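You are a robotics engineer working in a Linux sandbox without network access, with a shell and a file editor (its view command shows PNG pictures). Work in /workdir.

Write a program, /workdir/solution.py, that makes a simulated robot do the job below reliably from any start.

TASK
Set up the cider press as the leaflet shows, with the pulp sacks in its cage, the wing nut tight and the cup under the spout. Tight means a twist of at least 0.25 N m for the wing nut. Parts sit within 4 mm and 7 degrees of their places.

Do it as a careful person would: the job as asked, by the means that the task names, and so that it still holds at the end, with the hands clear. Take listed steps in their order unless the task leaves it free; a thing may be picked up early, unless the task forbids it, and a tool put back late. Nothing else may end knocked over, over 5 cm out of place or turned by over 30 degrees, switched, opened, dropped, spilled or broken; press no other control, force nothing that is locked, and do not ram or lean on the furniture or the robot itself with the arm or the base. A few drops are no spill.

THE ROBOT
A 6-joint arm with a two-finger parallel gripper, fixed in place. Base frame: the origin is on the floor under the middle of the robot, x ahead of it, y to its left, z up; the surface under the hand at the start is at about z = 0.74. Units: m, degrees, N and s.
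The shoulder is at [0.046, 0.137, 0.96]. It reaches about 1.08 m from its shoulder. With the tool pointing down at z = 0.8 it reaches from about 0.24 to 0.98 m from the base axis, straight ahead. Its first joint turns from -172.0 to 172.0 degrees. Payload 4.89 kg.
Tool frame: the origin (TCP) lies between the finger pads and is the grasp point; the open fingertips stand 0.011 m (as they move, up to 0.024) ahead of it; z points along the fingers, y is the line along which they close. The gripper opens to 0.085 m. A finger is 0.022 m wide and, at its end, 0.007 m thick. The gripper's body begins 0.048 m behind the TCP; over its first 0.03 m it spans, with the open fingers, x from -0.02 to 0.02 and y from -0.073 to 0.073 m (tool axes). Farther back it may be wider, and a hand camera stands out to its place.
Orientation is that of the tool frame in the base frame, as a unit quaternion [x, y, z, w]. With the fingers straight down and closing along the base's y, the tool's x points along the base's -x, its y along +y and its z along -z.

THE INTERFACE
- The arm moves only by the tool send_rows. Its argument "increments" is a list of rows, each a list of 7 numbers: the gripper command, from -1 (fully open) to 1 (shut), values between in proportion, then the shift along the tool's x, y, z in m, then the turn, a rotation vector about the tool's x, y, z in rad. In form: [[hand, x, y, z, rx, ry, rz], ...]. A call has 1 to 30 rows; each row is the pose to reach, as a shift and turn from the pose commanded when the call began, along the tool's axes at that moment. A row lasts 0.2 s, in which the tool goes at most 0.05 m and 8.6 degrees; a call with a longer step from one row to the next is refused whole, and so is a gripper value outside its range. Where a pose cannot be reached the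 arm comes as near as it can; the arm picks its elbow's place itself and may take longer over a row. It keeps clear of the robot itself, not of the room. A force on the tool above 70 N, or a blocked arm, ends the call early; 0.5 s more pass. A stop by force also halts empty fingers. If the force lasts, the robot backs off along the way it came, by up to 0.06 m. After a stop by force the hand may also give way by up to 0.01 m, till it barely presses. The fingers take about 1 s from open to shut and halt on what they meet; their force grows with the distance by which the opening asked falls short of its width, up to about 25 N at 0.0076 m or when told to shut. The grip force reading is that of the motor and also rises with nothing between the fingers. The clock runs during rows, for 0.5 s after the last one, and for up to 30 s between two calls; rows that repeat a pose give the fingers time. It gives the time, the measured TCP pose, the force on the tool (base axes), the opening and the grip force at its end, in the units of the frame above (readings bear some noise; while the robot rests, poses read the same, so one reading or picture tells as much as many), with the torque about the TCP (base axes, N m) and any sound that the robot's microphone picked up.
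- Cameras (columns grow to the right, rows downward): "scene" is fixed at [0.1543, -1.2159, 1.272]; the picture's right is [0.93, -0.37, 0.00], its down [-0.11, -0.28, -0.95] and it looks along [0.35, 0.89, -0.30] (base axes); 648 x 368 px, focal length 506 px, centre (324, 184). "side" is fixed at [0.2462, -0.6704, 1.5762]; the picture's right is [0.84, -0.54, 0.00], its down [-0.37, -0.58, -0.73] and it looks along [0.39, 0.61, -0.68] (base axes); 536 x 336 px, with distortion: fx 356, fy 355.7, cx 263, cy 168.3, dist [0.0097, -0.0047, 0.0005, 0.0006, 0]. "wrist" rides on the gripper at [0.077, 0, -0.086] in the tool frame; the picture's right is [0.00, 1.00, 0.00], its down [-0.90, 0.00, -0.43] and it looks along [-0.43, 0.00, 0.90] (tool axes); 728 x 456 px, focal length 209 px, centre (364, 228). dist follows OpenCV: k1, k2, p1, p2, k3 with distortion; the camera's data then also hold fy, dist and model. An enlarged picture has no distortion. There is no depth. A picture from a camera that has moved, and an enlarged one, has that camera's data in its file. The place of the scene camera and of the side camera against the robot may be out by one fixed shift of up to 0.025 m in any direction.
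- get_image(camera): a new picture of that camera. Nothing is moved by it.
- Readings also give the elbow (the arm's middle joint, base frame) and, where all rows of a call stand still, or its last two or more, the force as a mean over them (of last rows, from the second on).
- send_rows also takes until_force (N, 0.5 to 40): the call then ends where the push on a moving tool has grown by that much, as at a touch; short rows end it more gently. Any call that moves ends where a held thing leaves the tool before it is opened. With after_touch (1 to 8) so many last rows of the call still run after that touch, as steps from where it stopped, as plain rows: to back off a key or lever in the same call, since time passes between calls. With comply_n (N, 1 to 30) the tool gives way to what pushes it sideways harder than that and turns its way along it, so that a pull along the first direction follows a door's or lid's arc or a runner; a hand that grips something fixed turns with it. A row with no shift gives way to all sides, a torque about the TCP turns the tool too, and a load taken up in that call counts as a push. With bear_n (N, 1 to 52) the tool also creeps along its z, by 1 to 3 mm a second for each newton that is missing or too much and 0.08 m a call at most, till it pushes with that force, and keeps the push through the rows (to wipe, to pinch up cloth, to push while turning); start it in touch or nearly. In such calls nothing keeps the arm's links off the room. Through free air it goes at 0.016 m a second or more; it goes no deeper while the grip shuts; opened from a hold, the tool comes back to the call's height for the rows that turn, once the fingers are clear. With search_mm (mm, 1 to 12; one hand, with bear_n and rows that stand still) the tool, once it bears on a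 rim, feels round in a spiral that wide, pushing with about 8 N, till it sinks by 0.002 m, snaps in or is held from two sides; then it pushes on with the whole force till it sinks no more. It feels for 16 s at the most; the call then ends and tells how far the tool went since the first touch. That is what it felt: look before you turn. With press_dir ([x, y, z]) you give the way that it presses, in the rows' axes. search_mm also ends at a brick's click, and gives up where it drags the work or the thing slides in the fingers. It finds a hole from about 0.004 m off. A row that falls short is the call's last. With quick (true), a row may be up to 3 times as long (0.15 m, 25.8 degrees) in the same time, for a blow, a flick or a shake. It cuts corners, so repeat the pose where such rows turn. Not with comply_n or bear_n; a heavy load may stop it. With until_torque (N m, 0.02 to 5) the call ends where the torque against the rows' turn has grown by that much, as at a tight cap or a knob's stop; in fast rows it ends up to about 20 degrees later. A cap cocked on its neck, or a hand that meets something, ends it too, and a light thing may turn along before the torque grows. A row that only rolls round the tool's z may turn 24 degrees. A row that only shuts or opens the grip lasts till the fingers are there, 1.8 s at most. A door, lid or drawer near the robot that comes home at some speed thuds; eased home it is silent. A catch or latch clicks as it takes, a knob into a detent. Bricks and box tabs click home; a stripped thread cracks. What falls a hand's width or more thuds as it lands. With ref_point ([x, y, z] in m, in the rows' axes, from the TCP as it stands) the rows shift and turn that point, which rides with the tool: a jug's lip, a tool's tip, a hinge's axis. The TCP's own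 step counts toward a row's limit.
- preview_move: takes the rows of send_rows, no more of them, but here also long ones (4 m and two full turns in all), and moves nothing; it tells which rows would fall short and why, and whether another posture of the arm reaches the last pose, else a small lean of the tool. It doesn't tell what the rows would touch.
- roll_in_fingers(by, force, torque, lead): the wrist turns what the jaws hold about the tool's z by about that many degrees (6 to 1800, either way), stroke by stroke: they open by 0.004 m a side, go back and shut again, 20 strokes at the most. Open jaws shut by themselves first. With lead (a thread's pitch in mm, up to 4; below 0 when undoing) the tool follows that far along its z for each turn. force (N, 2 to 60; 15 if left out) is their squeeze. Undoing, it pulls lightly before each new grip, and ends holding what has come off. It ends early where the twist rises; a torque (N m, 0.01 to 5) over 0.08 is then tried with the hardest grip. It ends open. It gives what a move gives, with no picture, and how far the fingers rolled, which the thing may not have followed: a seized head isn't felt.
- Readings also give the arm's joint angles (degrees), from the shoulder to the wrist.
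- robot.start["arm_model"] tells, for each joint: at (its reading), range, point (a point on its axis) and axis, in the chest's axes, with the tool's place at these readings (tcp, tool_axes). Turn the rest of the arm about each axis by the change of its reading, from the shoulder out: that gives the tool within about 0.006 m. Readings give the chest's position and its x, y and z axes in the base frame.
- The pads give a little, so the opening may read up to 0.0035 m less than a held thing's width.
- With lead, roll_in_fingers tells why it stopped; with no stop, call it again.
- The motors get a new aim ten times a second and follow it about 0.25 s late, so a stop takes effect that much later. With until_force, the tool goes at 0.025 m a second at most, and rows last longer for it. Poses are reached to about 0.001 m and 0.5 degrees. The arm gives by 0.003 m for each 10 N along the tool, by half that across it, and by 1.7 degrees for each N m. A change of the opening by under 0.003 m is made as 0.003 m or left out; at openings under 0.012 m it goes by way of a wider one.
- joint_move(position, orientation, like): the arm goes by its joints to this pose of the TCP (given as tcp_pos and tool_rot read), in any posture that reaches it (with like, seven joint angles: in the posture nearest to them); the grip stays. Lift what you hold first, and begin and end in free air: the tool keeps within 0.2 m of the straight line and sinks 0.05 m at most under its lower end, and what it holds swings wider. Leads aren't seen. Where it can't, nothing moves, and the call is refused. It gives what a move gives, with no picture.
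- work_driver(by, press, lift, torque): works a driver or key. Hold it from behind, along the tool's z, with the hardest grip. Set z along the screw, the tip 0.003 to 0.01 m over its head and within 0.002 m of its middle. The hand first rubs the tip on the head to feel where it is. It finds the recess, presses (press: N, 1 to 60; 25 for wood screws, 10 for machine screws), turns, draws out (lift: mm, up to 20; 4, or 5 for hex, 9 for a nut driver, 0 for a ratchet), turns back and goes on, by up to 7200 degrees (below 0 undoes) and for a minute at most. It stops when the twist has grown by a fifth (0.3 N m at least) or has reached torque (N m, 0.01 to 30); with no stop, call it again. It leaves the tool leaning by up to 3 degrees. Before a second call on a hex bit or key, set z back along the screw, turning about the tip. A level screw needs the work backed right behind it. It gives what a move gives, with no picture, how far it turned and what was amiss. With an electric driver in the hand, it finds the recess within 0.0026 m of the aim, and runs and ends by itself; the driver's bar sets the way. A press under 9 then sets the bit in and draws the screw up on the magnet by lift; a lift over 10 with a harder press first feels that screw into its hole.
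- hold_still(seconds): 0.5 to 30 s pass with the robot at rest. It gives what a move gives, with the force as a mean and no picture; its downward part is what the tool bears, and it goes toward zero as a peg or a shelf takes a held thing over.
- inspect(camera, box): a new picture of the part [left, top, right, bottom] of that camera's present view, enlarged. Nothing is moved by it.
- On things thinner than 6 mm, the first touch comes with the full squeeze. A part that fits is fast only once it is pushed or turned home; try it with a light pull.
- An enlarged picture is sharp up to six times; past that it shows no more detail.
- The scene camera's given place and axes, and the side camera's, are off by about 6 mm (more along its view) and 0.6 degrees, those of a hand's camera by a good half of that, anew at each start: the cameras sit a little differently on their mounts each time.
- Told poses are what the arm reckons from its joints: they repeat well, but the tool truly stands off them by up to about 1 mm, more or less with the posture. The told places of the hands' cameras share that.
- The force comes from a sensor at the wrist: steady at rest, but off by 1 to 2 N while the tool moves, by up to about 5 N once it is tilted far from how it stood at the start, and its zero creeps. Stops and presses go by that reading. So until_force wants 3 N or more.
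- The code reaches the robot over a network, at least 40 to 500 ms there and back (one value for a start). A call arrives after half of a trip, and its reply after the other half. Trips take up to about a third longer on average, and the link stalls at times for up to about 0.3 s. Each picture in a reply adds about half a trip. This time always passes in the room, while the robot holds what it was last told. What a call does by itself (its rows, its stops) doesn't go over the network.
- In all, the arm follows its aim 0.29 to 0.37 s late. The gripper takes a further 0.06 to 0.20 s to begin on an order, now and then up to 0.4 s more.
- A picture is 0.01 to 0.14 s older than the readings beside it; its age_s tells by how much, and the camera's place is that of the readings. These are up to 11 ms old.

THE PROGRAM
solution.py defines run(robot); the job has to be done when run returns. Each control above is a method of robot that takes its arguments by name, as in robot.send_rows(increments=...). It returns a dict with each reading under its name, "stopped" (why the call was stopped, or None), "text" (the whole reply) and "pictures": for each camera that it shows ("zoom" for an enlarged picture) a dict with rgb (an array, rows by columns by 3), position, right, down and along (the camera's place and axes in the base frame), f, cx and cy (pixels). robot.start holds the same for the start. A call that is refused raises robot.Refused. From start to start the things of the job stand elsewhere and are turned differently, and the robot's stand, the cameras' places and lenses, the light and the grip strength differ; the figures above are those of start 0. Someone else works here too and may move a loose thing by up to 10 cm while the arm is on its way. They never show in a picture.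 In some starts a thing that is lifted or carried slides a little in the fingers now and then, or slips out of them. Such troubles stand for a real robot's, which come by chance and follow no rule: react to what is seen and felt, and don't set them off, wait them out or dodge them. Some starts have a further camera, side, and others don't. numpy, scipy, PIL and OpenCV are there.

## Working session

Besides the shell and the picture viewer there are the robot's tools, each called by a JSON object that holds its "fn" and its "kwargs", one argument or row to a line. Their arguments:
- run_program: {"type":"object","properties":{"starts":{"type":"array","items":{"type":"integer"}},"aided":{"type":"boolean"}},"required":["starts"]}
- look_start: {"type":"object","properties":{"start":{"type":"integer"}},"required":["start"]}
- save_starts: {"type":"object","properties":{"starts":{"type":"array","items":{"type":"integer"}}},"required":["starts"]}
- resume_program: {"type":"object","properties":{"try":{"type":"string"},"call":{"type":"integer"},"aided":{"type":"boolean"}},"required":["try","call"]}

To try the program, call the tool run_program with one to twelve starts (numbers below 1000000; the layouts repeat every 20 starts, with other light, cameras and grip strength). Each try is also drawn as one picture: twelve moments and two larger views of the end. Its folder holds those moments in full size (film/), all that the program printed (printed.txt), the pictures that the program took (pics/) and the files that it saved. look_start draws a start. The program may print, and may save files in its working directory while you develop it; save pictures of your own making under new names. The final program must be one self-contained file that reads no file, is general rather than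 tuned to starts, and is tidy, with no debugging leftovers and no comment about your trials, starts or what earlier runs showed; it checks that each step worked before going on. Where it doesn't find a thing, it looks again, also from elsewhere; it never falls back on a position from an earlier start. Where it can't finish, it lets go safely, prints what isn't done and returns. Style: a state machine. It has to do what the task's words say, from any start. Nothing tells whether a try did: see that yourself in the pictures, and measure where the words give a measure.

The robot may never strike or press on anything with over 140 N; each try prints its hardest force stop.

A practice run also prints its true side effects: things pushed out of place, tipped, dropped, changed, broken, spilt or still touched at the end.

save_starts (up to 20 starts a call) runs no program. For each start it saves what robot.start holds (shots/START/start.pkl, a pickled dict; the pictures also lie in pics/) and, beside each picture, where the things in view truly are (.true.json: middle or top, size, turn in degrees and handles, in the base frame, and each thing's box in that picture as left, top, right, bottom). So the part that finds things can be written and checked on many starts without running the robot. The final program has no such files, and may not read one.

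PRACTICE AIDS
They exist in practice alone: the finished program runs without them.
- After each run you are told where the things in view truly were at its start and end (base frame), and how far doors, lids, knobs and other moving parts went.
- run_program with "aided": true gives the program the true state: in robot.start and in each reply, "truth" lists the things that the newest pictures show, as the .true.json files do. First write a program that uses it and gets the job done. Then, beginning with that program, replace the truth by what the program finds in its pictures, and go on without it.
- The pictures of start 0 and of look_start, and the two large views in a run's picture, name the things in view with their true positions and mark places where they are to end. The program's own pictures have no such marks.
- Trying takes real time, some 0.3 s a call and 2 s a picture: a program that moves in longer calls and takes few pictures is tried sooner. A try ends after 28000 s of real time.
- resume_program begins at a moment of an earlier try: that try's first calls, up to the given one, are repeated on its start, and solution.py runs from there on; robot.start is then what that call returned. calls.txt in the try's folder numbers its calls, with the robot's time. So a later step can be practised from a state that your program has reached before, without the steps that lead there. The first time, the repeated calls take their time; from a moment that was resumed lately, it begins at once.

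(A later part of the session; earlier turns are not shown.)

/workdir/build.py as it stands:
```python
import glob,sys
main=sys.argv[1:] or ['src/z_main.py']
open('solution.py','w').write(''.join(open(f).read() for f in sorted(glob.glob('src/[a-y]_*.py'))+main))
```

```bash
cd /workdir && cat src/e_arm.py src/f_world.py
```

```text
# ---------------------------------------------------------------------------------------------------------------
# The arm
# ---------------------------------------------------------------------------------------------------------------

WIDEST = 0.085
TOOL_DOWN = turn(Y, 180)


class Kinematics:
    """Joint angles and link positions of the arm, in the posture that it starts in."""

    def __init__(self, start):
        model = start['arm_model']
        joints = [0, 1, 3, 4, 5, 6]
        points, axes = np.array(model['point'])[joints], np.array(model['axis'])[joints]
        self.base = np.array(start['chest position']) + points[0]
        self.upper, self.fore = (np.linalg.norm(np.cross(points[i + 1] - points[i], axes[1])) for i in (1, 2))
        self.link = np.linalg.norm(np.cross(points[4] - points[5], axes[5]))
        self.hand = np.linalg.norm(np.cross(model['tcp'] - points[4], axes[4]))
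        self.offsets = (points[1:5] - points[0]) @ axes[1]
        self.limits = np.array(model['range'])[joints] + (5, -5)
        self.limits[2, 0], self.limits[4] = 16, (22, 158)

    def _frames(self, position, direction):
        """The wrist's centre, the direction of the arm's plane, its normal, and the last link before the wrist."""
        wrist = position - self.hand * direction - self.base
        sine = np.clip(self.offsets[3] / max(np.hypot(*wrist[:2]), 1e-6), -1, 1)
        heading = np.arctan2(wrist[1], wrist[0]) - np.arcsin(sine)
        normal = np.array([-np.sin(heading), np.cos(heading), 0])
        return wrist, heading, normal, unit(np.cross(direction, normal))

    def solve(self, tool):
        """The six joint angles at a pose of the tool, or None where it is out of reach."""
        wrist, heading, normal, link = self._frames(tool[:3, 3], tool[:3, 2])
        outward = np.cross(normal, Z)
        out, up = (wrist - self.link * link) @ outward, (wrist - self.link * link)[2]
        cosine = (out ** 2 + up ** 2 - self.upper ** 2 - self.fore ** 2) / (2 * self.upper * self.fore)
        if abs(cosine) >= 1:
            return None
        elbow = np.arccos(cosine)
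        shoulder = np.arctan2(out, up) - np.arctan2(self.fore * np.sin(elbow), self.upper + self.fore * cosine)
        angles = np.degrees([heading, shoulder, elbow, shoulder + elbow + np.arctan2(link[2], link @ outward),
                             np.arccos(np.clip(tool[:3, 2] @ normal, -1, 1)),
                             np.arctan2(link @ tool[:3, 1], -link @ tool[:3, 0])])
        return angles if np.all((angles > self.limits[:, 0]) & (angles < self.limits[:, 1])) else None

    def roll(self, tool):
        link = self._frames(tool[:3, 3], tool[:3, 2])[3]
        return np.degrees(np.arctan2(link @ tool[:3, 1], -link @ tool[:3, 0]))

    def rolled(self, position, direction, roll):
        """The tool's pose with its last joint at the given angle."""
        link = self._frames(position, direction)[3]
        return pose(position, np.column_stack([-link, np.cross(link, direction), direction])) @ turn(Z, roll)

    def spheres(self, tool, angles):
        """Centres of balls of 55 mm radius that cover the forearm and the wrist."""
        wrist, _, normal, link = self._frames(tool[:3, 3], tool[:3, 2])
        lean = np.radians(angles[1])
        elbow = self.upper * (np.cross(normal, Z) * np.sin(lean) + Z * np.cos(lean)) + self.offsets[1] * normal
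        bend = wrist - self.link * link
        end = bend + (self.offsets[2] - self.offsets[3]) * normal
        return self.base + np.vstack([np.linspace(elbow, end, 12), np.linspace(end - 0.02 * normal, bend, 4),
                                      np.linspace(bend - 0.02 * link, wrist + 0.02 * link, 5),
                                      [wrist - 0.02 * tool[:3, 2], wrist + 0.03 * tool[:3, 2]]])

    def between(self, start, end, step=0.04, angle=7.0):
        """Poses along a straight line, with the last joint turning the way that its range allows."""
        rolls = self.roll(start), self.roll(end)
        swing = angle_between(start[:3, 2], end[:3, 2])
        count = int(max(gap_between(start, end)[0] / step, (swing + abs(rolls[1] - rolls[0])) / angle))
        return [self.rolled(start[:3, 3] + share * (end[:3, 3] - start[:3, 3]),
                            unit(start[:3, 2] + share * (end[:3, 2] - start[:3, 2])),
                            rolls[0] + share * (rolls[1] - rolls[0]))
                for share in np.linspace(0, 1, count + 2)[1:]]


def straight(start, end, step=0.04, angle=7.0):
    """Poses along the shortest way from one pose to another."""
    distance, swing = gap_between(start, end)
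    count = int(max(distance / step, swing / angle)) + 1
    return [twisted(start, twist_between(start, end) * (index + 1) / count, start[:3, 3]) for index in range(count)]


class Arm:
    """Sends poses of the tool as rows. It keeps the latest readings and the pose last commanded, its aim."""

    def __init__(self, robot):
        self.robot = robot
        self.kinematics = Kinematics(robot.start)
        self.asked_opening = WIDEST
        self.mount = CAMERA_MOUNT
        self.read(robot.start)

    def read(self, reply, aim=None):
        self.tool = pose(reply['tcp_pos'], Rotation.from_quat(reply['tool_rot']).as_matrix())
        self.opening, self.force = reply['finger_gap'], np.array(reply['force'])
        self.torque = np.array(reply['wrist_torque'])
        if aim is None or reply['stopped'] or max(np.divide(gap_between(aim, self.tool), (3 * MM, 1.5))) > 1:
            self.aim = self.tool
        else:
            self.aim = twisted(aim, 0.3 * twist_between(aim, self.tool), aim[:3, 3])
        return reply['stopped']

    def rows(self, path):
        """The poses as rows, with turns that run on past half a circle instead of starting again from the other side."""
        command, rows, last = float(np.clip(1 - 2 * self.asked_opening / WIDEST, -1, 1)), [], np.zeros(3)
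        for step in inverse(self.aim) @ np.array(path):
            short = rotation_vector(step)
            last = min(short, short - 2 * np.pi * unit(short), key=lambda way: np.linalg.norm(way - last))
            rows.append([command] + np.r_[step[:3, 3], last].tolist())
        return rows

    def send(self, path, **options):
        return self.read(self.robot.send_rows(increments=self.rows(path), **options), path[-1])

    def reaches(self, path):
        """Whether the robot itself finds the poses within its reach."""
        path = path[::-1][::1 + len(path) // 30][::-1]
        return 'every row is in reach' in self.robot.preview_move(increments=self.rows(path))['text']

    def follow(self, path, **options):
        """Runs through the poses and tells why the arm stopped early, if it did."""
        while path:
            path = [tool for a, b in zip([self.aim] + path, path) for tool in straight(a, b, 0.048, 8.3)]
            count = next((index for index, tool in enumerate(path) if gap_between(self.aim, tool)[1] > 165), 30)
            count = min(count, 30)
            if stopped := self.send(path[:count], **options):
                return stopped
            path = path[count:]
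        return None

    def set_opening(self, opening):
        self.asked_opening = opening
        self.send([self.aim])

    def wait(self, seconds=0.5):
        self.read(self.robot.hold_still(seconds=seconds), self.aim)

    def picture(self, points=None):
        """A picture of the hand camera, enlarged round the points."""
        whole = self.robot.start['pictures']['wrist']
        size = np.array(whole['rgb'].shape[1::-1])
        if points is not None:
            local = apply(inverse(self.tool @ self.mount), points)
            pixels = whole['f'] * local[:, :2] / np.maximum(local[:, 2:], 0.01) + (whole['cx'], whole['cy'])
            pixels = np.clip(pixels, 0, size)
            span = size * max(np.max(np.ptp(pixels, axis=0) / size), 1 / 6)
            if span[0] < 0.9 * size[0]:
                corner = np.clip((pixels.min(0) + pixels.max(0) - span) / 2, 0, size - span)
                reply = self.robot.inspect(camera='wrist', box=np.r_[corner, corner + span].round().tolist())
                return View(reply['pictures']['zoom'], self.opening, self.mount)
        return View(self.robot.get_image(camera='wrist')['pictures']['wrist'], self.opening, self.mount)


def viewpoints(target, distance, lean, bearing, yaw):
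    """Poses of the tool, best first, for looking at a target along a line that leans toward a bearing."""
    sight = turn(Z, bearing) @ turn(Y, -lean) @ turn(Z, yaw - bearing) @ TOOL_DOWN
    outward = np.cross(target, Z)
    for scale, (extra, pitch) in itertools.product((1, 0.85, 0.7), ((0, 6), (10, 0), (20, 0))):
        tool = turn(outward, extra) @ sight @ turn(Y, pitch)
        eye = target - scale * distance * sight[:3, 2]
        yield shift(*(eye - tool[:3, :3] @ CAMERA_MOUNT[:3, 3])) @ tool


# ---------------------------------------------------------------------------------------------------------------
# What stands where
# ---------------------------------------------------------------------------------------------------------------

BULKY = ('table', 'mat', 'leaflet', 'cloth')
MAT_TOP, CAGE_TOP, SPINDLE_TIP = 12 * MM, 190 * MM, 247 * MM


class Thing:
    def __init__(self, kind, place):
        self.kind, self.shape, self.place = kind, SHAPES[kind], place
        self.step, self.tries = None, 0

    @property
    def middle(self):
        return apply(self.place, self.shape.middle)

    @property
    def corners(self):
        return apply(self.place, self.shape.corners)

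    def overlaps(self, shape, place):
        """Whether a body would lie partly inside this thing."""
        if np.linalg.norm(self.middle - apply(place, shape.middle)) > self.shape.radius + shape.radius:
            return False
        return np.mean(self.shape.distance(apply(inverse(self.place) @ place, shape.skin[::5])) < 0.5 * MM) > 0.15


class World:
    """The stand, the fixtures round it and the parts, each with its latest known pose."""

    def __init__(self, stand):
        self.stand = Thing('stand', stand)
        self.table = stand[2, 3]
        self.things = [self.stand, Thing('table', stand)]

    def of_kind(self, *kinds):
        return [thing for thing in self.things if thing.kind in kinds]

    def loose(self, *kinds):
        """The parts of these kinds, or of any, that have no seat yet."""
        return [thing for thing in self.of_kind(*kinds or PINCHES) if thing.step is None]

    def move_stand(self, place):
        change = place @ inverse(self.stand.place)
        for thing in self.things:
            if thing is self.stand or thing.step:
                thing.place = change @ thing.place

    def free_spots(self, part):
        """Level places on the table or a mat with room round them, the roomiest first."""
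        radius = np.hypot(*(part.shape.corners - part.shape.middle)[:, :2].T).max() + 8 * MM
        others = np.vstack([apply(thing.place, thing.shape.cloud) for thing in self.things
                            if thing is not part and thing.kind not in ('table', 'mat')])
        spots = []
        for x, y in itertools.product(np.arange(-0.3, 0.1, 0.02), np.arange(-0.4, 0.42, 0.02)):
            spot = apply(self.stand.place, (x, y, 0))
            outside = min((mat.shape.distance(apply(inverse(mat.place), [spot]) * (1, 1, 0) + (0, 0, MAT_TOP / 2))[0]
                           for mat in self.of_kind('mat')), default=1)
            inside = any(np.all(abs(apply(inverse(mat.place), spot)[:2]) < mat.shape.bounds[1, :2] - radius)
                         for mat in self.of_kind('mat'))
            room = np.hypot(*(others - spot)[:, :2].T).min() - radius
            if (inside or outside > radius) and room > 15 * MM and spot[0] > 0.42:
                spots.append((room, spot + inside * MAT_TOP * Z))
        chosen = []
        for _, spot in sorted(spots, key=lambda pair: -pair[0]):
            if all(np.linalg.norm(spot - other) > 0.12 for other in chosen):
                chosen.append(spot)
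        return chosen

    def bodies(self, *ignored):
        """What may hide a part from the camera."""
        return [(thing.shape, thing.place) for thing in self.things if thing not in ignored and thing.kind not in BULKY]

    def clearance(self, shape, place, ignored=(), far=20 * MM):
        """The distance from a body to the nearest thing, up to a limit."""
        nearest, back, middle = far, inverse(place), apply(place, shape.middle)
        for thing in self.things:
            if thing in ignored or np.linalg.norm(thing.middle - middle) > thing.shape.radius + shape.radius + nearest:
                continue
            if thing.kind in BULKY:
                distances = thing.shape.distance(apply(inverse(thing.place) @ place, shape.vertices))
            else:
                points = apply(back @ thing.place, thing.shape.cloud)
                near = np.all((points > shape.bounds[0] - nearest) & (points < shape.bounds[1] + nearest), axis=1)
                distances = shape.distance(points[near]) if near.any() else [nearest]
            nearest = min(nearest, np.min(distances))
        return nearest

    def overhung(self, shape, place, ignored=(), margin=0.5 * MM):
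        """Whether a body would meet something on its way straight up."""
        back, middle = inverse(place), apply(place, shape.middle)
        floor = apply(place, shape.corners)[:, 2].min()
        for thing in self.things:
            if thing not in ignored and thing.kind not in BULKY:
                points = apply(thing.place, thing.shape.cloud)
                points = points[(points[:, 2] > floor) & (np.hypot(*(points - middle)[:, :2].T) < shape.radius)]
                if len(points) and shape.hides(apply(back, points), apply(back, middle - 100 * Z), margin).any():
                    return True
        return False

    def arm_clearance(self, centres):
        return min(thing.shape.distance(apply(inverse(thing.place), centres)).min() for thing in self.things
                   if thing.kind in BULKY or np.linalg.norm(centres - thing.middle, axis=1).min()
                   < thing.shape.radius + 0.08) - 55 * MM
```

```bash
cd /workdir && cat dev/log.py show.sh b.sh mkresume.py; grep -n 'state\|STATE' runs/022_start45/log.txt | head -3; ls runs/022_start45 | grep state | awk -F_ '$2>="0215"' | tr '\n' ' '
```

```text
def nearest_truth(robot,kind,middle):
    tr=[x for x in robot.last if TNAMES.get(x['name'])==kind]
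    return min(tr,key=lambda x:np.linalg.norm(x['centre']-middle)) if tr else None
def vs_truth(robot,thing):
    x=nearest_truth(robot,thing.kind,thing.middle)
    return f"| truth d{(thing.middle-x['centre'])/MM} yaw {wrapped(yaw_of(thing.place)-x['yaw']-90,360/SYMMETRY[thing.kind]):.0f} tilt {tilt_of(thing.place):.0f}/{x['tilt']}" if x else ''
_recognition=recognition
LAST=[]
def recognition(views,kind,place,others,**o):
    r=_recognition(views,kind,place,others,**o); LAST.append((views,kind,r)); del LAST[:-2]
    return r
def snap(name,views,kind,place):
    cv2.imwrite(name,np.hstack([overlay(v,[(SHAPES[kind],place,(0,255,0))]) for v in views]))
class Dev(Job):
    STOP=None
    def confirm(self,thing,views,*a,**o):
        before=thing.place; ok=super().confirm(thing,views,*a,**o); place,sc=LAST[-1][2]
        log(f'>  fit#{self.robot.n} {thing.kind} x{len(views)} {sc:.2f} {"" if ok else "NO "}moved {(apply(place,thing.shape.middle)-apply(before,thing.shape.middle))/MM} {gap_between(before,place)[1]:.0f}deg',vs_truth(self.robot,thing))
        snap(f'fit_{self.robot.n:04d}_{len(views)}.jpg',views,thing.kind,place)
        return ok
    def renew(self,sweeps):
        old=list(self.world.things); super().renew(sweeps)
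        self.robot.last=self.robot.last+self.robot.truth
        log('>  found',' '.join(f"{t.kind}{np.round(t.middle/MM).astype(int).tolist()}/{tilt_of(t.place):.0f}" for t in self.world.things if t not in old))
        for i,s in enumerate(sweeps): cv2.imwrite(f'scan_{self.robot.n:04d}_{i}.jpg',np.hstack([overlay(v,[(t.shape,t.place,(0,255,0)) for t in self.world.things if t.kind not in BULKY]) for v in s.views]))
    def holds(self):
        before=self.grasp.tool; r=super().holds(); m=self.part.shape.middle; view=LAST[0][0][0]; txt=''
        for g,sc in r:
            txt+=f" {sc:.2f} {(apply(inverse(g.tool),m)-apply(inverse(before),m))/MM} {np.degrees(rotation_vector(inverse(g.tool)@before)).round()}"
        self.part.place=view.tool@inverse(before)
        log(f'>  hold#{self.robot.n}{txt} gap {self.arm.opening/MM:.1f} prior',vs_truth(self.robot,self.part))
        cv2.imwrite(f'hold_{self.robot.n:04d}.jpg',overlay(view,[(self.part.shape,view.tool@inverse(g.tool),c) for (g,_),c in zip(r,((0,255,0),(255,0,255)))]))
        return r
    def settle(self,thing,step):
        before=thing.place; super().settle(thing,step)
        log(f'>  settle {thing.kind} {LAST[-1][2][1]:.2f} error {step.error(self.world,thing)[0]/MM} {step.error(self.world,thing)[1]:.0f}',vs_truth(self.robot,thing))
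        x=nearest_truth(self.robot,thing.kind,thing.middle); st=nearest_truth(self.robot,'stand',thing.middle) or ([x for x in self.robot.truth if 'stand' in x['name']]+[None])[0]
        if x and st:
            S=shift(*st['centre'][:2],.74)@turn(Z,st['yaw']+90)@shift(.0325); seat=S@step.seat
            log(f">> {step.name}: miss {step.miss(self.world,thing):.2f} TRUE {(apply(inverse(S),x['centre'])/MM-apply(step.seat,thing.shape.middle)/MM).round(1)} yaw {0 if thing.kind in ROUND else wrapped(x['yaw']+90-yaw_of(seat),360/step.turns):.0f} tilt {x['tilt']} t{self.robot.t:.0f}")
    def stand_in_place(self):
        global fit
        f=fit; keep=[]
        fit=lambda *a,**k:(keep.append(f(*a,**k)),keep[-1])[1]
        try: ok=super().stand_in_place()
        finally: fit=f
        log(f'>  stand {keep[0][1]:.2f}/{keep[1][1]:.2f} {rel(self.world.stand.place,keep[1][0])}')
        return ok
    def lower(self,tool):
        h=super().lower(tool); log(f'>  lower#{self.robot.n} {h/MM:.1f} F{self.arm.force}'); return h
    def survey(self):
        st=[x for x in self.robot.truth if 'stand' in x['name']]
        log('>  mount',rel(CAMERA_MOUNT,self.arm.mount),st and (apply(self.world.stand.place,(-.0325,0,0))-(*st[0]['centre'][:2],.74))/MM)
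        return super().survey()
    def take(self):
        log(f'>  grasp lean {lean_of(self.part.place@self.grasp.tool):.0f}/{lean_of(self.goal@self.grasp.tool):.0f} at {self.grasp.tool[:3,3]/MM} {type(self.errand).__name__}')
        return super().take()
    def attempt(self,state):
        log(f'== {state.__name__} {self.step.name} #{self.robot.n} t{self.robot.t:.0f}')
        if state.__name__ not in ('next_step','plan','take','set_down','report','check','slide','release'): save_state(self,state.__name__)
        if self.STOP==(state.__name__,self.step.kind): return None
        return super().attempt(state)
    def run(self,state=None):
        state=state or self.find_stand
        while state: state=self.attempt(state)
_print=print
def print(*a): log('>>!',*a); _print(*a)
def run(robot):
    job,state=load_state(Dev,Proxy(robot)) if RESUME else (Dev(Proxy(robot)),None)
    try: job.run(state)
    except Exception:
        log(traceback.format_exc()); print(job.step.name, traceback.format_exc()[-300:])
# show.sh RUN from to : compact call log
awk -v a=$2 -v b=$3 '{ if (match($0,/#[0-9]+/)) n=substr($0,RSTART+1,RLENGTH-1)+0; if (n>=a && n<=b) print }' runs/$1/log.txt | grep -v '^== \(next\|plan\)' | sed 's/mean force.*//; s/stopped in row \([0-9]*\): the \([a-z]*\).*/STOP \1 \2/' | sed "s/{'until_force': /{F/; s/{'until_torque': 0.12, 'until_force': 12}/{T}/; s/ T\[[^]]*\]//; s/   */ /g" | cut -c1-${4:-150}
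python3 build.py src/z_main.py dev/common.py dev/log.py "$@" && python3 -c "compile(open('solution.py').read(),'s','exec')"
import sys,glob,base64,zlib,subprocess
f=sorted(glob.glob(f'runs/{sys.argv[1]}/state_{int(sys.argv[2]):04d}_*.pkl'))
want=[a for a in sys.argv[3:] if not a.endswith('.py')]
f=[x for x in f if not want or x.endswith(want[0]+'.pkl')][-1]; print(f)
open('/tmp/res.py','w').write(f"\nRESUME={base64.b64encode(zlib.compress(open(f,'rb').read()))!r}\n")
subprocess.run(['python3','build.py','src/z_main.py','dev/common.py','dev/log.py']+[a for a in sys.argv[3:] if a.endswith('.py')]+['/tmp/res.py'])
state_0224_locate.pkl state_0231_locate.pkl state_0245_carry.pkl state_0256_locate.pkl state_0263_locate.pkl state_0277_carry.pkl state_0289_locate.pkl state_0296_locate.pkl state_0306_recover.pkl state_0307_recheck_stand.pkl state_0314_locate.pkl state_0320_search.pkl state_0329_locate.pkl state_0344_carry.pkl state_0353_locate.pkl state_0360_search.pkl state_0369_locate.pkl state_0384_carry.pkl state_0395_locate.pkl state_0402_search.pkl state_0411_locate.pkl state_0417_recheck_stand.pkl state_0417_recover.pkl state_0423_locate.pkl state_0438_carry.pkl state_0447_locate.pkl state_0454_search.pkl state_0463_locate.pkl state_0478_carry.pkl state_0487_locate.pkl state_0494_search.pkl state_0503_locate.pkl state_0518_carry.pkl state_0520_give_up.pkl 
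```

```bash
cd /workdir && awk '/== locate far pulp/{p=1} p' runs/022_start45/log.txt | grep -v '^#\|^ *[0-9]' | grep '^>\|^==' | grep -v '^== \(next\|plan\|set_down\|release\)' | cut -c1-190 | head -90
```

```text
== locate far pulp sack #296 t563
>  fit#302 sack x2 0.32 moved [ 0.3 -0.8 -0.4] 1deg | truth d[ 1.6 -0.3 -0. ] yaw -0 tilt 9/8
== take far pulp sack #302 t570
>  grasp lean 29/30 at [37.6 24.5 72.4] SackStep
>  fit#306 sack x1 0.02 NO moved [-3.7  1.7 -0.6] 4deg | truth d[ 23.6 -87.3  19. ] yaw 39 tilt 9/90
>>! far pulp sack: the part has been moved
== recover far pulp sack #306 t579
== recheck_stand far pulp sack #307 t581
== locate far pulp sack #314 t595
>  fit#320 sack x2 0.03 NO moved [-3.6 -2.  -3.1] 15deg | truth d[ 23.6 -87.3  19. ] yaw 39 tilt 9/90
== search far pulp sack #320 t602
>  fit#329 sack x3 0.42 moved [-0.8 -1.  -0.8] 1deg | truth d[ 0.5  0.4 -0.5] yaw -170 tilt 90/90
>  fit#329 cup x3 0.41 moved [-0.2 -0.   0.9] 4deg | truth d[ 0.2 -0.4 -0.6] yaw 1 tilt 1/0
>  found sack[389, 513, 763]/90
== locate far pulp sack #329 t612
>  fit#335 sack x2 0.40 moved [ 1.   0.8 -0.1] 1deg | truth d[ 1.6  1.2 -0.5] yaw -169 tilt 90/90
== take far pulp sack #335 t624
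>  grasp lean 29/66 at [20.5 34.6 35. ] Parking
>  fit#339 sack x1 0.50 moved [-0.8 -0.2  0.6] 2deg | truth d[0.7 1.  0. ] yaw -171 tilt 90/90
>  fit#339 sack x3 0.42 moved [-0.4 -0.   0.5] 1deg | truth d[ 1.2  1.1 -0. ] yaw -170 tilt 90/90
>  hold#344 0.40 [-0.1  0.4  0. ] [-2.  1. -1.] 0.38 [-0.3  0.3  0.3] [-2.  1. -1.] gap 69.9 prior | truth d[0.9 0.8 0.1] yaw -170 tilt 90/90
== carry far pulp sack #344 t646
>  hold#348 0.41 [0. 0. 0.] [-0. -1. -0.] 0.39 [-0.1  0.1  0.2] [-0. -1. -0.] gap 69.9 prior | truth d[1.1 1.5 0. ] yaw -179 tilt 26/156
>  lower#351 4.7 F[1.  3.8 2.7]
== locate far pulp sack #353 t668
>  fit#360 sack x2 0.01 NO moved [-10.8   0.5  11.2] 14deg | truth d[-50.7   9.5  12.3] yaw 180 tilt 0/90
== search far pulp sack #360 t676
>  fit#369 cup x3 0.42 moved [0.3 0.7 1.3] 4deg | truth d[0.5 0.3 0.7] yaw -2 tilt 1/0
>  found sack[744, 364, 775]/90
== locate far pulp sack #369 t686
>  fit#375 sack x2 0.46 moved [-1.1  2.6  1.5] 7deg | truth d[-0.5  2.   1.6] yaw 4 tilt 90/90
== take far pulp sack #375 t697
>  grasp lean 34/66 at [43.6 33.1 35. ] Parking
>  fit#379 sack x1 0.48 moved [-0.8  1.6 -0.8] 2deg | truth d[-1.3  3.5  0.8] yaw 6 tilt 90/90
>  fit#379 sack x3 0.46 moved [-0.1  0.1  0.2] 1deg | truth d[-0.5  2.   1.8] yaw 3 tilt 90/90
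>  hold#384 0.39 [-0.8 -0.3 -0.4] [-2. -2. -0.] 0.36 [-0.   0.4  1.9] [-2. -5. -1.] gap 69.9 prior | truth d[0.  1.4 2. ] yaw 4 tilt 90/90
== carry far pulp sack #384 t722
>  hold#390 0.26 [0.3 0.5 0.3] [0. 1. 1.] 0.30 [-0.1  0.5  2.1] [2. 1. 1.] gap 69.9 prior | truth d[ 2.2 -2.5  1. ] yaw -0 tilt 22/24
>  lower#393 6.5 F[-0.9  0.5 -5.7]
== locate far pulp sack #395 t750
>  fit#402 sack x2 0.03 NO moved [1.1 1.1 9.6] 8deg | truth d[-30.8 -31.5  12.3] yaw 6 tilt 0/90
== search far pulp sack #402 t759
>  fit#411 plank x3 0.55 moved [ 0.3 -0.1  0.7] 1deg | truth d[0.5 0.2 0.6] yaw 0 tilt 0/0
>  fit#411 plank x3 0.49 moved [-0.1 -0.4  1.4] 0deg | truth d[ 0.9 -0.   0.7] yaw 0 tilt 0/0
>  fit#411 nut x3 0.51 moved [-0.3  0.2  1.1] 1deg | truth d[-0.1  0.1  0.4] yaw -0 tilt 0/0
>  found sack[722, -114, 776]/90
== locate far pulp sack #411 t769
>  fit#417 sack x2 0.44 moved [ 0.2 -0.   0. ] 1deg | truth d[-0.2 -0.7  0.1] yaw 10 tilt 90/90
>>! far pulp sack: there is no free grasp
== recover far pulp sack #417 t780
== recheck_stand far pulp sack #417 t780
== locate far pulp sack #423 t792
>  fit#429 sack x2 0.45 moved [0.5 0.6 0.5] 1deg | truth d[-0.6  0.7  1.9] yaw -1 tilt 90/90
== take far pulp sack #429 t799
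>  grasp lean 19/66 at [43.1 31.5 35. ] Parking
>  fit#433 sack x1 0.49 moved [-0.9  0.1 -0.7] 2deg | truth d[-1.4  0.8  1.2] yaw -3 tilt 90/90
>  fit#433 sack x3 0.48 moved [-0.3  0.1 -0.1] 1deg | truth d[-0.9  0.8  1.9] yaw -2 tilt 90/90
>  hold#438 0.39 [-0.   0.8 -0. ] [1. 0. 1.] 0.40 [-1.   0.1  1.3] [-1. -0. -1.] gap 69.9 prior | truth d[-0.4  0.5  2.3] yaw -3 tilt 90/90
== carry far pulp sack #438 t822
>  hold#442 0.31 [ 0.1  0.  -0. ] [-0. -0.  0.] 0.33 [-3.2 -0.2 -0.8] [0. 5. 0.] gap 69.9 prior | truth d[-0.8 -1.1  1. ] yaw -4 tilt 25/24
>  lower#445 5.4 F[ 0.2  0.9 -3.8]
== locate far pulp sack #447 t844
>  fit#454 sack x2 0.04 NO moved [ 7.9 -3.3  5.7] 6deg | truth d[-29.8 -32.5  12.3] yaw -1 tilt 0/90
== search far pulp sack #454 t852
>  fit#463 plank x3 0.57 moved [-0.  -0.3 -1. ] 0deg | truth d[ 0.5 -0.1 -0.4] yaw -0 tilt 0/0
>  fit#463 plank x3 0.52 moved [-0.   0.1 -1. ] 0deg | truth d[ 0.9  0.1 -0.3] yaw 0 tilt 0/0
>  fit#463 nut x3 0.52 moved [ 0.2 -0.5 -1. ] 0deg | truth d[ 0.1 -0.4 -0.6] yaw -0 tilt 1/0
>  found sack[722, -112, 775]/90
== locate far pulp sack #463 t862
>  fit#469 sack x2 0.42 moved [0.1 0.5 0.1] 2deg | truth d[0.3 1.  0.4] yaw 0 tilt 90/90
== take far pulp sack #469 t874
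>  grasp lean 20/66 at [43.1 31.5 35. ] Parking
>  fit#473 sack x1 0.45 moved [-0.8  0.   0.6] 2deg | truth d[-0.4  1.1  0.9] yaw -2 tilt 90/90
>  fit#473 sack x3 0.45 moved [-0.2 -0.   0.3] 1deg | truth d[0.1 1.  0.7] yaw -1 tilt 90/90
>  hold#478 0.39 [-0.2 -0.2 -0. ] [0. 0. 0.] 0.41 [ 2.1 -0.2  2. ] [ 0. -3. -0.] gap 69.9 prior | truth d[0.7 0.3 0.7] yaw -2 tilt 90/90
== carry far pulp sack #478 t896
>  hold#482 0.33 [-0.2 -0.1 -0.1] [1. 1. 1.] 0.30 [-1.  -0.   0.3] [-0.  2. -0.] gap 69.9 prior | truth d[-0.4 -0.3  0.8] yaw -3 tilt 24/24
>  lower#485 4.8 F[-0.1  0.7 -4.3]
== locate far pulp sack #487 t919
>  fit#494 sack x2 0.02 NO moved [ 1.3 -4.3  5.2] 10deg | truth d[-35.8 -36.5  12.3] yaw 10 tilt 0/90
== search far pulp sack #494 t928
>  fit#503 plank x3 0.56 moved [-0.  -0.1  0.2] 0deg | truth d[ 0.4 -0.2 -0.2] yaw -0 tilt 1/0
>  fit#503 plank x3 0.51 moved [ 0.  -0.2  0.4] 0deg | truth d[ 0.9 -0.2  0.1] yaw 0 tilt 0/0
>  fit#503 nut x3 0.49 moved [-0.1  0.2  0.3] 0deg | truth d[-0.  -0.2 -0.3] yaw -0 tilt 1/0
>  found sack[727, -109, 776]/90
== locate far pulp sack #503 t938
>  fit#509 sack x2 0.40 moved [ 0.4  0.8 -0.2] 2deg | truth d[-0.3  0.6  0.4] yaw -4 tilt 90/90
== take far pulp sack #509 t950
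>  grasp lean 26/66 at [43.6 33.1 35. ] Parking
>  fit#513 sack x1 0.46 moved [ 0.5 -1.1  0.6] 1deg | truth d[ 0.2 -0.5  1. ] yaw -2 tilt 90/90
```

```bash
cd /workdir && cat src/g_find.py; sed -n 1,97p src/c_models.py
```

```text
# ---------------------------------------------------------------------------------------------------------------
# Searching the table
# ---------------------------------------------------------------------------------------------------------------

CELL, TILE, DIRECTIONS = 3 * MM, 40, 8

# Each paint's brightness, redness and yellowness, on the scale of View.blurred, and how far they may stray.
PAINTS = {'wood': ((5.1, 0.31, 0.43), (0.5, 0.14, 0.12)), 'sack': ((5.25, 0.21, 0.43), (0.5, 0.14, 0.13)),
          'brown': ((4.45, 0.42, 0.38), (0.5, 0.16, 0.16)), 'red': ((4.1, 1.05, 0.15), (0.6, 0.4, 0.15)),
          'brass': ((4.8, 0.32, 0.66), (0.6, 0.16, 0.18)), 'steel': ((5.05, 0.1, 0.1), (0.6, 0.12, 0.12)),
          'cream': ((5.2, 0.13, 0.15), (0.5, 0.12, 0.12)), 'black': ((3.9, 0.15, 0.12), (0.55, 0.2, 0.2))}


def likeness(colours, paint):
    red, green, blue = np.moveaxis(colours, -1, 0)
    usual, stray = PAINTS[paint]
    return np.exp(-0.5 * np.sum(((np.stack([green, red - green, green - blue], -1) - usual) / stray) ** 2, -1))


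def paint_match(views, shape, place, others=()):
    """How well the pictures show a model's paints where they should, from 0 to 1."""
    colours, paints = [np.zeros((0, 3))], [shape.paints[:0]]
    for view in views:
        eye = apply(inverse(place), view.camera[:3, 3])
        index = np.flatnonzero(np.sum(unit(eye - shape.skin) * shape.skin_normals, 1) > 0.35)
        index = index[::1 + len(index) // 500]
        index = index[~shape.hides(shape.skin[index], eye)]
        index = index[view.unhidden(apply(place, shape.skin[index]), others)]
        if len(index):
            colours.append(view.sample(view.project(apply(place, shape.skin[index]))[0][None], 1)[0])
            paints.append(shape.paints[index])
    colours, paints = np.vstack(colours), np.concatenate(paints)
    shares = [likeness(colours[paints == paint], paint).mean() for paint in PAINTS if np.sum(paints == paint) > 3]
    return np.prod(shares) ** (1 / len(shares)) if shares else 0.0


def edge_maps(view, scale):
    """For each direction, how near each pixel lies to a clear edge that faces that way, beyond mere chance."""
    image = view.blurred(0.6 * MM / scale)
    dx, dy = (cv2.Sobel(image, cv2.CV_32F, *order) / 4 for order in ((1, 0), (0, 1)))
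    xx, yy, xy = (dx * dx).sum(2), (dy * dy).sum(2), (dx * dy).sum(2)
    facing, slope = 0.5 * np.arctan2(2 * xy, xx - yy), np.hypot(xx - yy, 2 * xy) ** 0.5
    rows, columns = np.indices(slope.shape, np.float32)
    ahead, behind = (cv2.remap(slope, columns + side * np.cos(facing), rows + side * np.sin(facing), cv2.INTER_LINEAR)
                     for side in (1, -1))
    strength = (slope >= ahead) * (slope > behind) * slope ** 2 / (slope ** 2 + 0.08 ** 2)
    brush = cv2.getStructuringElement(cv2.MORPH_ELLIPSE, (2 * round(2.5 * MM / scale) + 1,) * 2)
    maps = []
    for direction in np.arange(DIRECTIONS) * np.pi / DIRECTIONS:
        near = cv2.dilate(strength * np.cos(facing - np.float32(direction)) ** 12, brush)
        maps.append(cv2.GaussianBlur(near, (0, 0), 1.5 * MM / scale) - 0.6 * cv2.blur(near, (round(0.03 / scale),) * 2))
    return (120 * np.array(maps)).astype(np.int8)


@functools.cache
def rough_outline(kind, direction):
    index = SHAPES[kind].outline(SHAPES[kind].middle + 0.4 * unit(direction))
    return index[np.linspace(0, len(index) - 1, 64).astype(int)]


class Sweep:
    """Tries a model at every cell of a patch of the table, against the edges in several pictures."""

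    def __init__(self, views, corners, floor, radius=0.115, height=0.205):
        self.views, self.low, self.high = views, np.r_[corners.min(0)[:2], floor], corners.max(0)
        self.border, levels = round(radius / CELL), round(height / CELL) + 1
        self.tiles = np.ceil(np.ptp(corners, axis=0)[:2] / CELL / TILE).astype(int)
        x, y = (np.arange(-self.border, count * TILE + self.border) for count in self.tiles)
        cells = np.stack(np.meshgrid(x, y, 0, indexing='ij'), -1)[:, :, 0] * CELL + self.low
        self.windows = []
        for view in views:
            maps = edge_maps(view, view.project(corners.mean(0))[1] / view.focal)
            volume = np.zeros((DIRECTIONS, levels, len(x), len(y)), np.int8)
            for level in range(levels):
                pixels = view.project(cells + level * CELL * Z)[0].round().astype(int)
                inside = view.contains(pixels)
                volume[:, level, inside] = maps[:, pixels[inside][:, 1], pixels[inside][:, 0]]
            self.windows.append(sliding_window_view(volume, (TILE, TILE), axis=(2, 3)))

    def covers(self, point):
        return np.all((point[:2] > self.low[:2]) & (point[:2] < self.high[:2]))

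    def scores(self, kind, place):
        """The match at each cell, for a pose that has the model's middle over the origin and the floor at z = 0."""
        shape, total = SHAPES[kind], np.zeros((self.tiles[0], TILE, self.tiles[1], TILE), np.int16)
        tiles = np.array(list(np.ndindex(*self.tiles)))
        centres = self.low + np.c_[tiles + 0.5, np.zeros(len(tiles))] * TILE * CELL
        for view, windows in zip(self.views, self.windows):
            sights = unit(view.camera[:3, 3] - centres - apply(place, shape.middle)) @ place[:3, :3]
            index = np.array([rough_outline(kind, tuple(sight)) for sight in np.round(5 * sights)])
            points, tangents = apply(place, shape.points[index]), shape.tangents[index] @ place[:3, :3].T
            along = view.project(centres[:, None] + points + MM * tangents)[0] - view.project(centres[:, None] + points)[0]
            facing = np.round(np.arctan2(along[..., 0], -along[..., 1]) * DIRECTIONS / np.pi).astype(int) % DIRECTIONS
            for (i, j), directions, (x, y, z) in zip(tiles, facing, np.round(points / CELL).astype(int).swapaxes(1, 2)):
                total[i, :, j] += windows[directions, z, x + self.border + i * TILE, y + self.border + j * TILE].sum(
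                    0, dtype=np.int16)
        return total.reshape(self.tiles * TILE)

    def guesses(self, kind, places, taken, count):
        """The best poses among those given, at cells that are apart and not within one of the things taken."""
        scores = np.array([self.scores(kind, place) for place in places])
        best, which = scores.max(0), scores.argmax(0)
        peaks = np.argwhere(best == maximum_filter(best, 7))
        found = []
        for i, j in peaks[np.argsort(-best[tuple(peaks.T)])][:8 * count]:
            place = shift(*self.low + (i * CELL, j * CELL, 0)) @ places[which[i, j]]
            if len(found) < count and not any(thing.overlaps(SHAPES[kind], place) for thing in taken):
                found.append(place)
        return found


def resting(kind, attitude, height=0.0):
    """The pose in which a part, turned so, has its middle over the origin and its lowest point at a height."""
    shape = SHAPES[kind]
    return shift(*-apply(attitude, shape.middle)[:2], height - apply(attitude, shape.corners)[:, 2].min()) @ attitude


def resting_poses(kind):
    """The poses in which a part may lie on the table or a mat: as usual, tilted over a mat's edge, or fallen."""
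    yaws = [turn(Z, yaw) for yaw in range(0, 360, 5)]
    distinct = yaws[:len(yaws) // SYMMETRY[kind]]
    tilts = [turn(yaw[:3, 0], 10) for yaw in yaws[::12]]
    groups = [[resting(kind, yaw, height) for yaw in distinct for height in (0, MAT_TOP)],
              [resting(kind, tilt @ yaw) for yaw in distinct[::2] for tilt in tilts]]
    return groups + [[resting(kind, yaw @ attitude, height) for yaw in yaws[::2] for height in (0, MAT_TOP)]
                     for attitude in FALLEN.get(kind, ())]


class Backdrop:
    """Stands in for a known body, and rules out what is seen in front of it as well as behind."""

    def __init__(self, shape):
        self.shape, self.middle, self.radius = shape, shape.middle, shape.radius

    def hides(self, points, eye, grow):
        return self.shape.hides(eye + 3 * (points - eye), eye, grow + 2 * MM)


def recognition(views, kind, place, others, **options):
    """Fits a model. Gives its pose and a score from its edges and its paint."""
    place, support = fit(views, SHAPES[kind], place, others, **options)
    return place, support * paint_match(views, SHAPES[kind], place, others) ** 0.5


def best_match(kind, sweeps, world):
    """The best match for a part where nothing else is known to lie: its score and its pose."""
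    shape, taken = SHAPES[kind], [thing for thing in world.things if thing.kind not in ('table', 'mat', 'cloth')]
    others = [(Backdrop(body), place) for body, place in world.bodies()]

    def tried(sweep, guess):
        place, score = recognition(sweep.views, kind, guess, others, most=150, in_sight=0.6)
        height = apply(place, shape.corners)[:, 2].min() - sweep.low[2]
        plausible = (-6 * MM < height < MAT_TOP + 6 * MM and angle_between(place[2, :3], guess[2, :3]) < 22
                     and not any(thing.overlaps(shape, place) for thing in taken))
        return score * plausible, place, sweep

    matches = [tried(sweep, guess) for sweep, places in itertools.product(sweeps, resting_poses(kind))
               for guess in sweep.guesses(kind, places, taken, 4)]
    if 'half' in kind:
        matches += [tried(sweep, place @ turn(Z, slats * 20)) for slats in (-2, -1, 1, 2)
                    for _, place, sweep in sorted(matches, key=lambda match: -match[0])[:3]]
    return max(matches, key=lambda match: match[0], default=(0, None))[:2]


def spot_stand(views, corners, table):
    """The stand's rough pose on a patch of the table, or None."""
    sweep = Sweep(views, corners, table, radius=0.17, height=0.25)
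    guesses = sweep.guesses('stand', [resting('stand', turn(Z, yaw)) for yaw in range(0, 360, 5)], [], 4)
    place, support = max((fit(views, SHAPES['stand'], guess, reaches=(12, 6, 3),
                              prior=stiffness((20, 20, 0.1), (0.05, 0.05, 10))) for guess in guesses),
                         key=lambda match: match[1])
    return place if support > 0.2 else None


# The kinds of parts, the most distinct first, and in how many turns about its own axis each looks the same.
SYMMETRY = {'disc': 12, 'plate': 72, 'high half': 1, 'low half': 1, 'plank': 1, 'sack': 1, 'nut': 2, 'cup': 72,
            'block': 2, 'housed pin': 72, 'sleeve': 72, 'pin': 72, 'peg': 72}
FALLEN = {'sack': [turn(Y, -90), turn(Y, 90)], 'sleeve': [turn(Y, 90)], 'pin': [turn(Y, 88)], 'cup': [turn(Y, 86)]}


def band(radius, z, start=0, end=360, count=25):
    """A mark that runs round an upright wall."""
    line = arc(radius, z, start, end, count)
    return [(line[i:i + 2], unit((line[i] + line[i + 1]) * (1, 1, 0))) for i in range(count - 1)]


def bore(radius, top, bottom=0, centre=(0, 0)):
    return [(arc(radius, top, centre=centre), Z), (arc(radius, bottom, centre=centre), -Z)]


def stand_shape():
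    """Origin on the table under the spindle, x away from the spout."""
    pieces = [(box((-162.5, 97.5), (-99.7, 99.7), (0, 15.3)), 'wood'),
              (lathe((87.7, 86), (87.7, 91.7), count=48), 'red'),
              (lathe((5.8, 91.7), (5.8, 242.5), (4, 247)), 'steel'),
              (rod((-86, 0, 89), (-114, 0, 84), 4.5), None), (rod((-112, 0, 86), (-114, 0, 72), 4.5), None)]
    for start in np.arange(0, 360, 22.5):
        wall = [arc(87.7, z, start, start + 22.5, 4) for z in (91.7, 109.8)]
        pieces.append((np.vstack(wall + [arc(84.6, z, start, start + 22.5, 2) for z in (91.7, 109.8)]), None))
    for angle in (0, 120, -120):
        pieces.append((apply(turn(Z, angle), rod((80, 0, 15), (62, 0, 86), 7)), None))
    marks = [(arc(87.7, 109.8, count=49), Z), (arc(84.1, 109.8, count=49), Z),
             (arc(28.5, 15.4, count=37, centre=(-129.4, 0)), Z), (arc(4, 91.8, count=13, centre=(-79.1, 0)), Z)]
    return Shape(pieces, marks, cut=lambda p: (abs(p[:, 2] - 91.7) < 0.1) & (np.hypot(p[:, 0], p[:, 1]) > 84))


def wheel_shape(radius, thickness, hub, height, paint, grooves=0):
    marks = bore(6.7, height) + [(arc(hub + 0.1, thickness + 0.1), Z)]
    for index in range(grooves):
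        marks.append((apply(turn(Z, 360 * index / grooves), [(19, 0, thickness), (61, 0, thickness)]), Z))
    return Shape([(lathe((radius, 0), (radius, thickness), count=48), paint),
                  (lathe((hub, thickness), (hub, height)), paint)], marks, cut=within(6.7))


def within(radius):
    return lambda points: np.hypot(points[:, 0], points[:, 1]) < radius


def cage_shape(eye_top):
    """Origin on the cage's axis; the slats stand on the +x side."""
    slat = box((66, 73.6), (-8, 8), (0, 100))
    pieces = [(apply(turn(Z, angle), slat), 'brown') for angle in range(-80, 81, 20)]
    marks = [mark for z in (25, 37, 78.7, 90.3) for mark in band(75.5, z, -82, 82, 41)]
    for y in (-86.8, 86.8):
        pieces.append((lathe((7.7, eye_top - 10.3), (7.7, eye_top), centre=(0, y), count=20), 'red'))
        marks += bore(3.8, eye_top, eye_top - 10.3, centre=(0, y))
    return Shape(pieces, marks, cut=lambda p: np.hypot(p[:, 0], abs(p[:, 1]) - 86.8) < 3.8, pitch=3)


def sack_shape():
    section = np.vstack([arc(59.5, 0, -73, 73, 13, centre=(1.2, 0)), [(15.7, 49, 0), (15.7, -49, 0)]])
    core = np.array([37, 0, 0])
    layers = [(0.865, 0), (0.99, 11), (1, 35), (0.99, 59), (0.865, 70)]
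    return Shape([(np.vstack([(section - core) * scale + core + (0, 0, z) for scale, z in layers]), 'sack')])


def plank_shape():
    marks = [(arc(13.1, 14.2, -86, 86, 13), Z), (arc(13.1, 0, -86, 86, 13), -Z)]
    return Shape([(np.vstack([arc(63.4, z, -88.7, 88.7) for z in (0, 14.2)]), 'wood'),
                  (box((28.6, 55.8), (-6.8, 6.8), (14.2, 30)), 'wood')], marks, cut=within(13.1))


def nut_shape():
    wing = [(x, y, z) for x in (-2.9, 2.9) for y, z in ((14, 4.7), (40.6, 13.6), (40.6, 28), (38, 31.5), (25.5, 31.5),
                                                        (14, 21.6))]
    return Shape([(lathe((15.8, 0), (15.8, 22)), 'brass'), (np.array(wing), 'brass'),
                  (np.array(wing) * (1, -1, 1), 'brass')], bore(6.5, 22), cut=within(6.5))


PIN = [(lathe((2.9, 0), (2.9, 68.5), count=16), 'steel'), (lathe((6.7, 68.5), (6.7, 91.4), count=20), 'black')]
HOLDER = [(lathe((9.9, -1), (9.9, 35)), 'steel')]
SHAPES = {
    'stand': stand_shape(),
    'disc': wheel_shape(64.4, 7.8, 13.8, 23.8, 'wood', grooves=12),
    'sleeve': Shape([(lathe((10.9, 0), (10.9, 84)), 'steel')], bore(6.6, 84), cut=within(6.6), pitch=2),
    'low half': cage_shape(36),
    'high half': cage_shape(90),
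    'pin': Shape(PIN, pitch=1.5),
    'housed pin': Shape(PIN + HOLDER, bore(4.3, 35)[:1], pitch=1.5),
    'sack': sack_shape(),
    'plank': plank_shape(),
    'block': Shape([(box((-44.7, 44.7), (-12.8, 12.8), (0, 25.8)), 'wood')]),
    'plate': wheel_shape(41.8, 6.7, 15.6, 21.8, 'red'),
    'nut': nut_shape(),
    'cup': Shape([(lathe((22.1, 0), (25.4, 47.5)), 'cream')],
                 [(arc(22.1, 47.5), Z)] + band(25, 38) + band(25.4, 44), cut=lambda p: within(22)(p) & (p[:, 2] > 1)),
    'holder': Shape(HOLDER, cut=within(4.3), pitch=2),
    'peg': Shape([(lathe((5.5, 0), (5.5, 22)), 'steel')], pitch=1.5),
    'mat': Shape([(box((-160, 160), (-160, 160), (0, 11)), 'mat')], pitch=5),
    'table': Shape([(box((-900, 900), (-900, 900), (-50, 0)), None)], pitch=200),
    'leaflet': Shape([(np.vstack([box((175, 450), (-210, 280), (0,)), box((335, 450), (-210, 280), (300,))]), None)],
                     pitch=50),
    'cloth': Shape([(np.vstack([box((165, 400), (-280, 30), (0,)), box((205, 400), (-280, 30), (90,))]), None)],
                   pitch=50),
}
```

```bash
cd /workdir && sh show.sh 022_start45 386 396 170; sh show.sh 022_start45 513 530 170; ls runs/022_start45 | grep -v 'state_\|fit_\|hold_\|scan_'; ls runs/022_start45/film
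```

```text
 #386 t724 send2 p[375.6 546.6 952.8] F[ 0.6 1.8 -0.8] gap69.9 g34 
 #387 t731 send29 p[ 716.9 -164.5 1092.1] F[-0.7 0.6 -5.6] gap69.9 g34 
 #388 t732 send4 p[ 717.5 -164. 931.3] F[-1.2 0.7 -5.9] gap69.9 g35 
 #389 t737 send3 {F6} p[ 717.3 -164. 832.7] F[-1. 1. -4.9] gap69.9 g34 
> hold#390 0.26 [0.3 0.5 0.3] [0. 1. 1.] 0.30 [-0.1 0.5 2.1] [2. 1. 1.] gap 69.9 prior | truth d[ 2.2 -2.5 1. ] yaw -0 tilt 22/24
== set_down far pulp sack #390 t737
 #391 t739 send1 {F6} p[ 717.4 -163.8 833.1] F[-1.7 0.4 -5.7] gap69.9 g34 
 #392 t740 send1 {F8} p[ 718.3 -164.5 832.7] F[-1.3 1. -5.9] gap69.9 g34 
 #393 t745 send24 {F4} p[ 717.5 -163.8 811.3] F[-0.9 0.5 -5.7] gap69.9 g34 STOP 21 force
> lower#393 6.5 F[-0.9 0.5 -5.7]
== release far pulp sack #393 t745
 #394 t746 send1 p[ 717.6 -163.7 811.6] F[-0.9 0.5 -2.9] gap76.4 g0 
 #395 t750 send3 {F8} p[ 718.5 -223.5 841.7] F[-0.9 0.1 -3.7] gap76.4 g0 
== locate far pulp sack #395 t750
> fit#513 sack x1 0.46 moved [ 0.5 -1.1 0.6] 1deg | truth d[ 0.2 -0.5 1. ] yaw -2 tilt 90/90
> fit#513 sack x3 0.42 moved [-0.3 -0.1 0.2] 0deg | truth d[-0.6 0.5 0.6] yaw -4 tilt 90/90
 #514 t959 send1 p[ 752.2 -129.7 832.9] F[-1.2 -0.1 1.7] gap85.3 g0 
 #515 t963 send17 {F5} p[ 752.2 -129.8 783.2] F[-0.7 -0.7 2. ] gap85.3 g0 
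 #516 t966 send1 p[ 752.3 -130. 783.3] F[-1. -0.2 2.3] gap69.9 g34 
 #517 t972 send25 {F12} p[ 752.1 -129.6 907.9] F[-1.2 -0.6 -1.3] gap69.9 g34 
> hold#518 0.46 [ 1.1 -0. 0.7] [0. 2. 1.] 0.47 [ 1.2 -0.1 1.6] [0. 1. 0.] gap 69.9 prior | truth d[-0.1 0.4 0.5] yaw -4 tilt 90/90
== carry far pulp sack #518 t972
 #520 t976 send16 p[ 700.6 -169.2 927.8] F[ 1.7 1.7 -4.6] gap26.8 g2 STOP 14 held
>>! far pulp sack: the part has slipped out of the fingers
== give_up far pulp sack #520 t976
 #521 t977 send1 p[ 700.5 -169.1 927.8] F[ 1. 2.4 -4.4] gap32.8 g0 
== report far pulp sack #521 t977
>>! Not done: the far pulp sack is not in place; the near pulp sack is not in place; the far plank is not in place; the near plank is not in place; the left block is not 
calls.txt
film
film.png
log.txt
pics
printed.txt
solution.py
00_0s.png
01_37s.png
02_62s.png
03_129s.png
04_167s.png
05_237s.png
06_301s.png
07_421s.png
08_528s.png
09_731s.png
10_856s.png
11_977s.png
```

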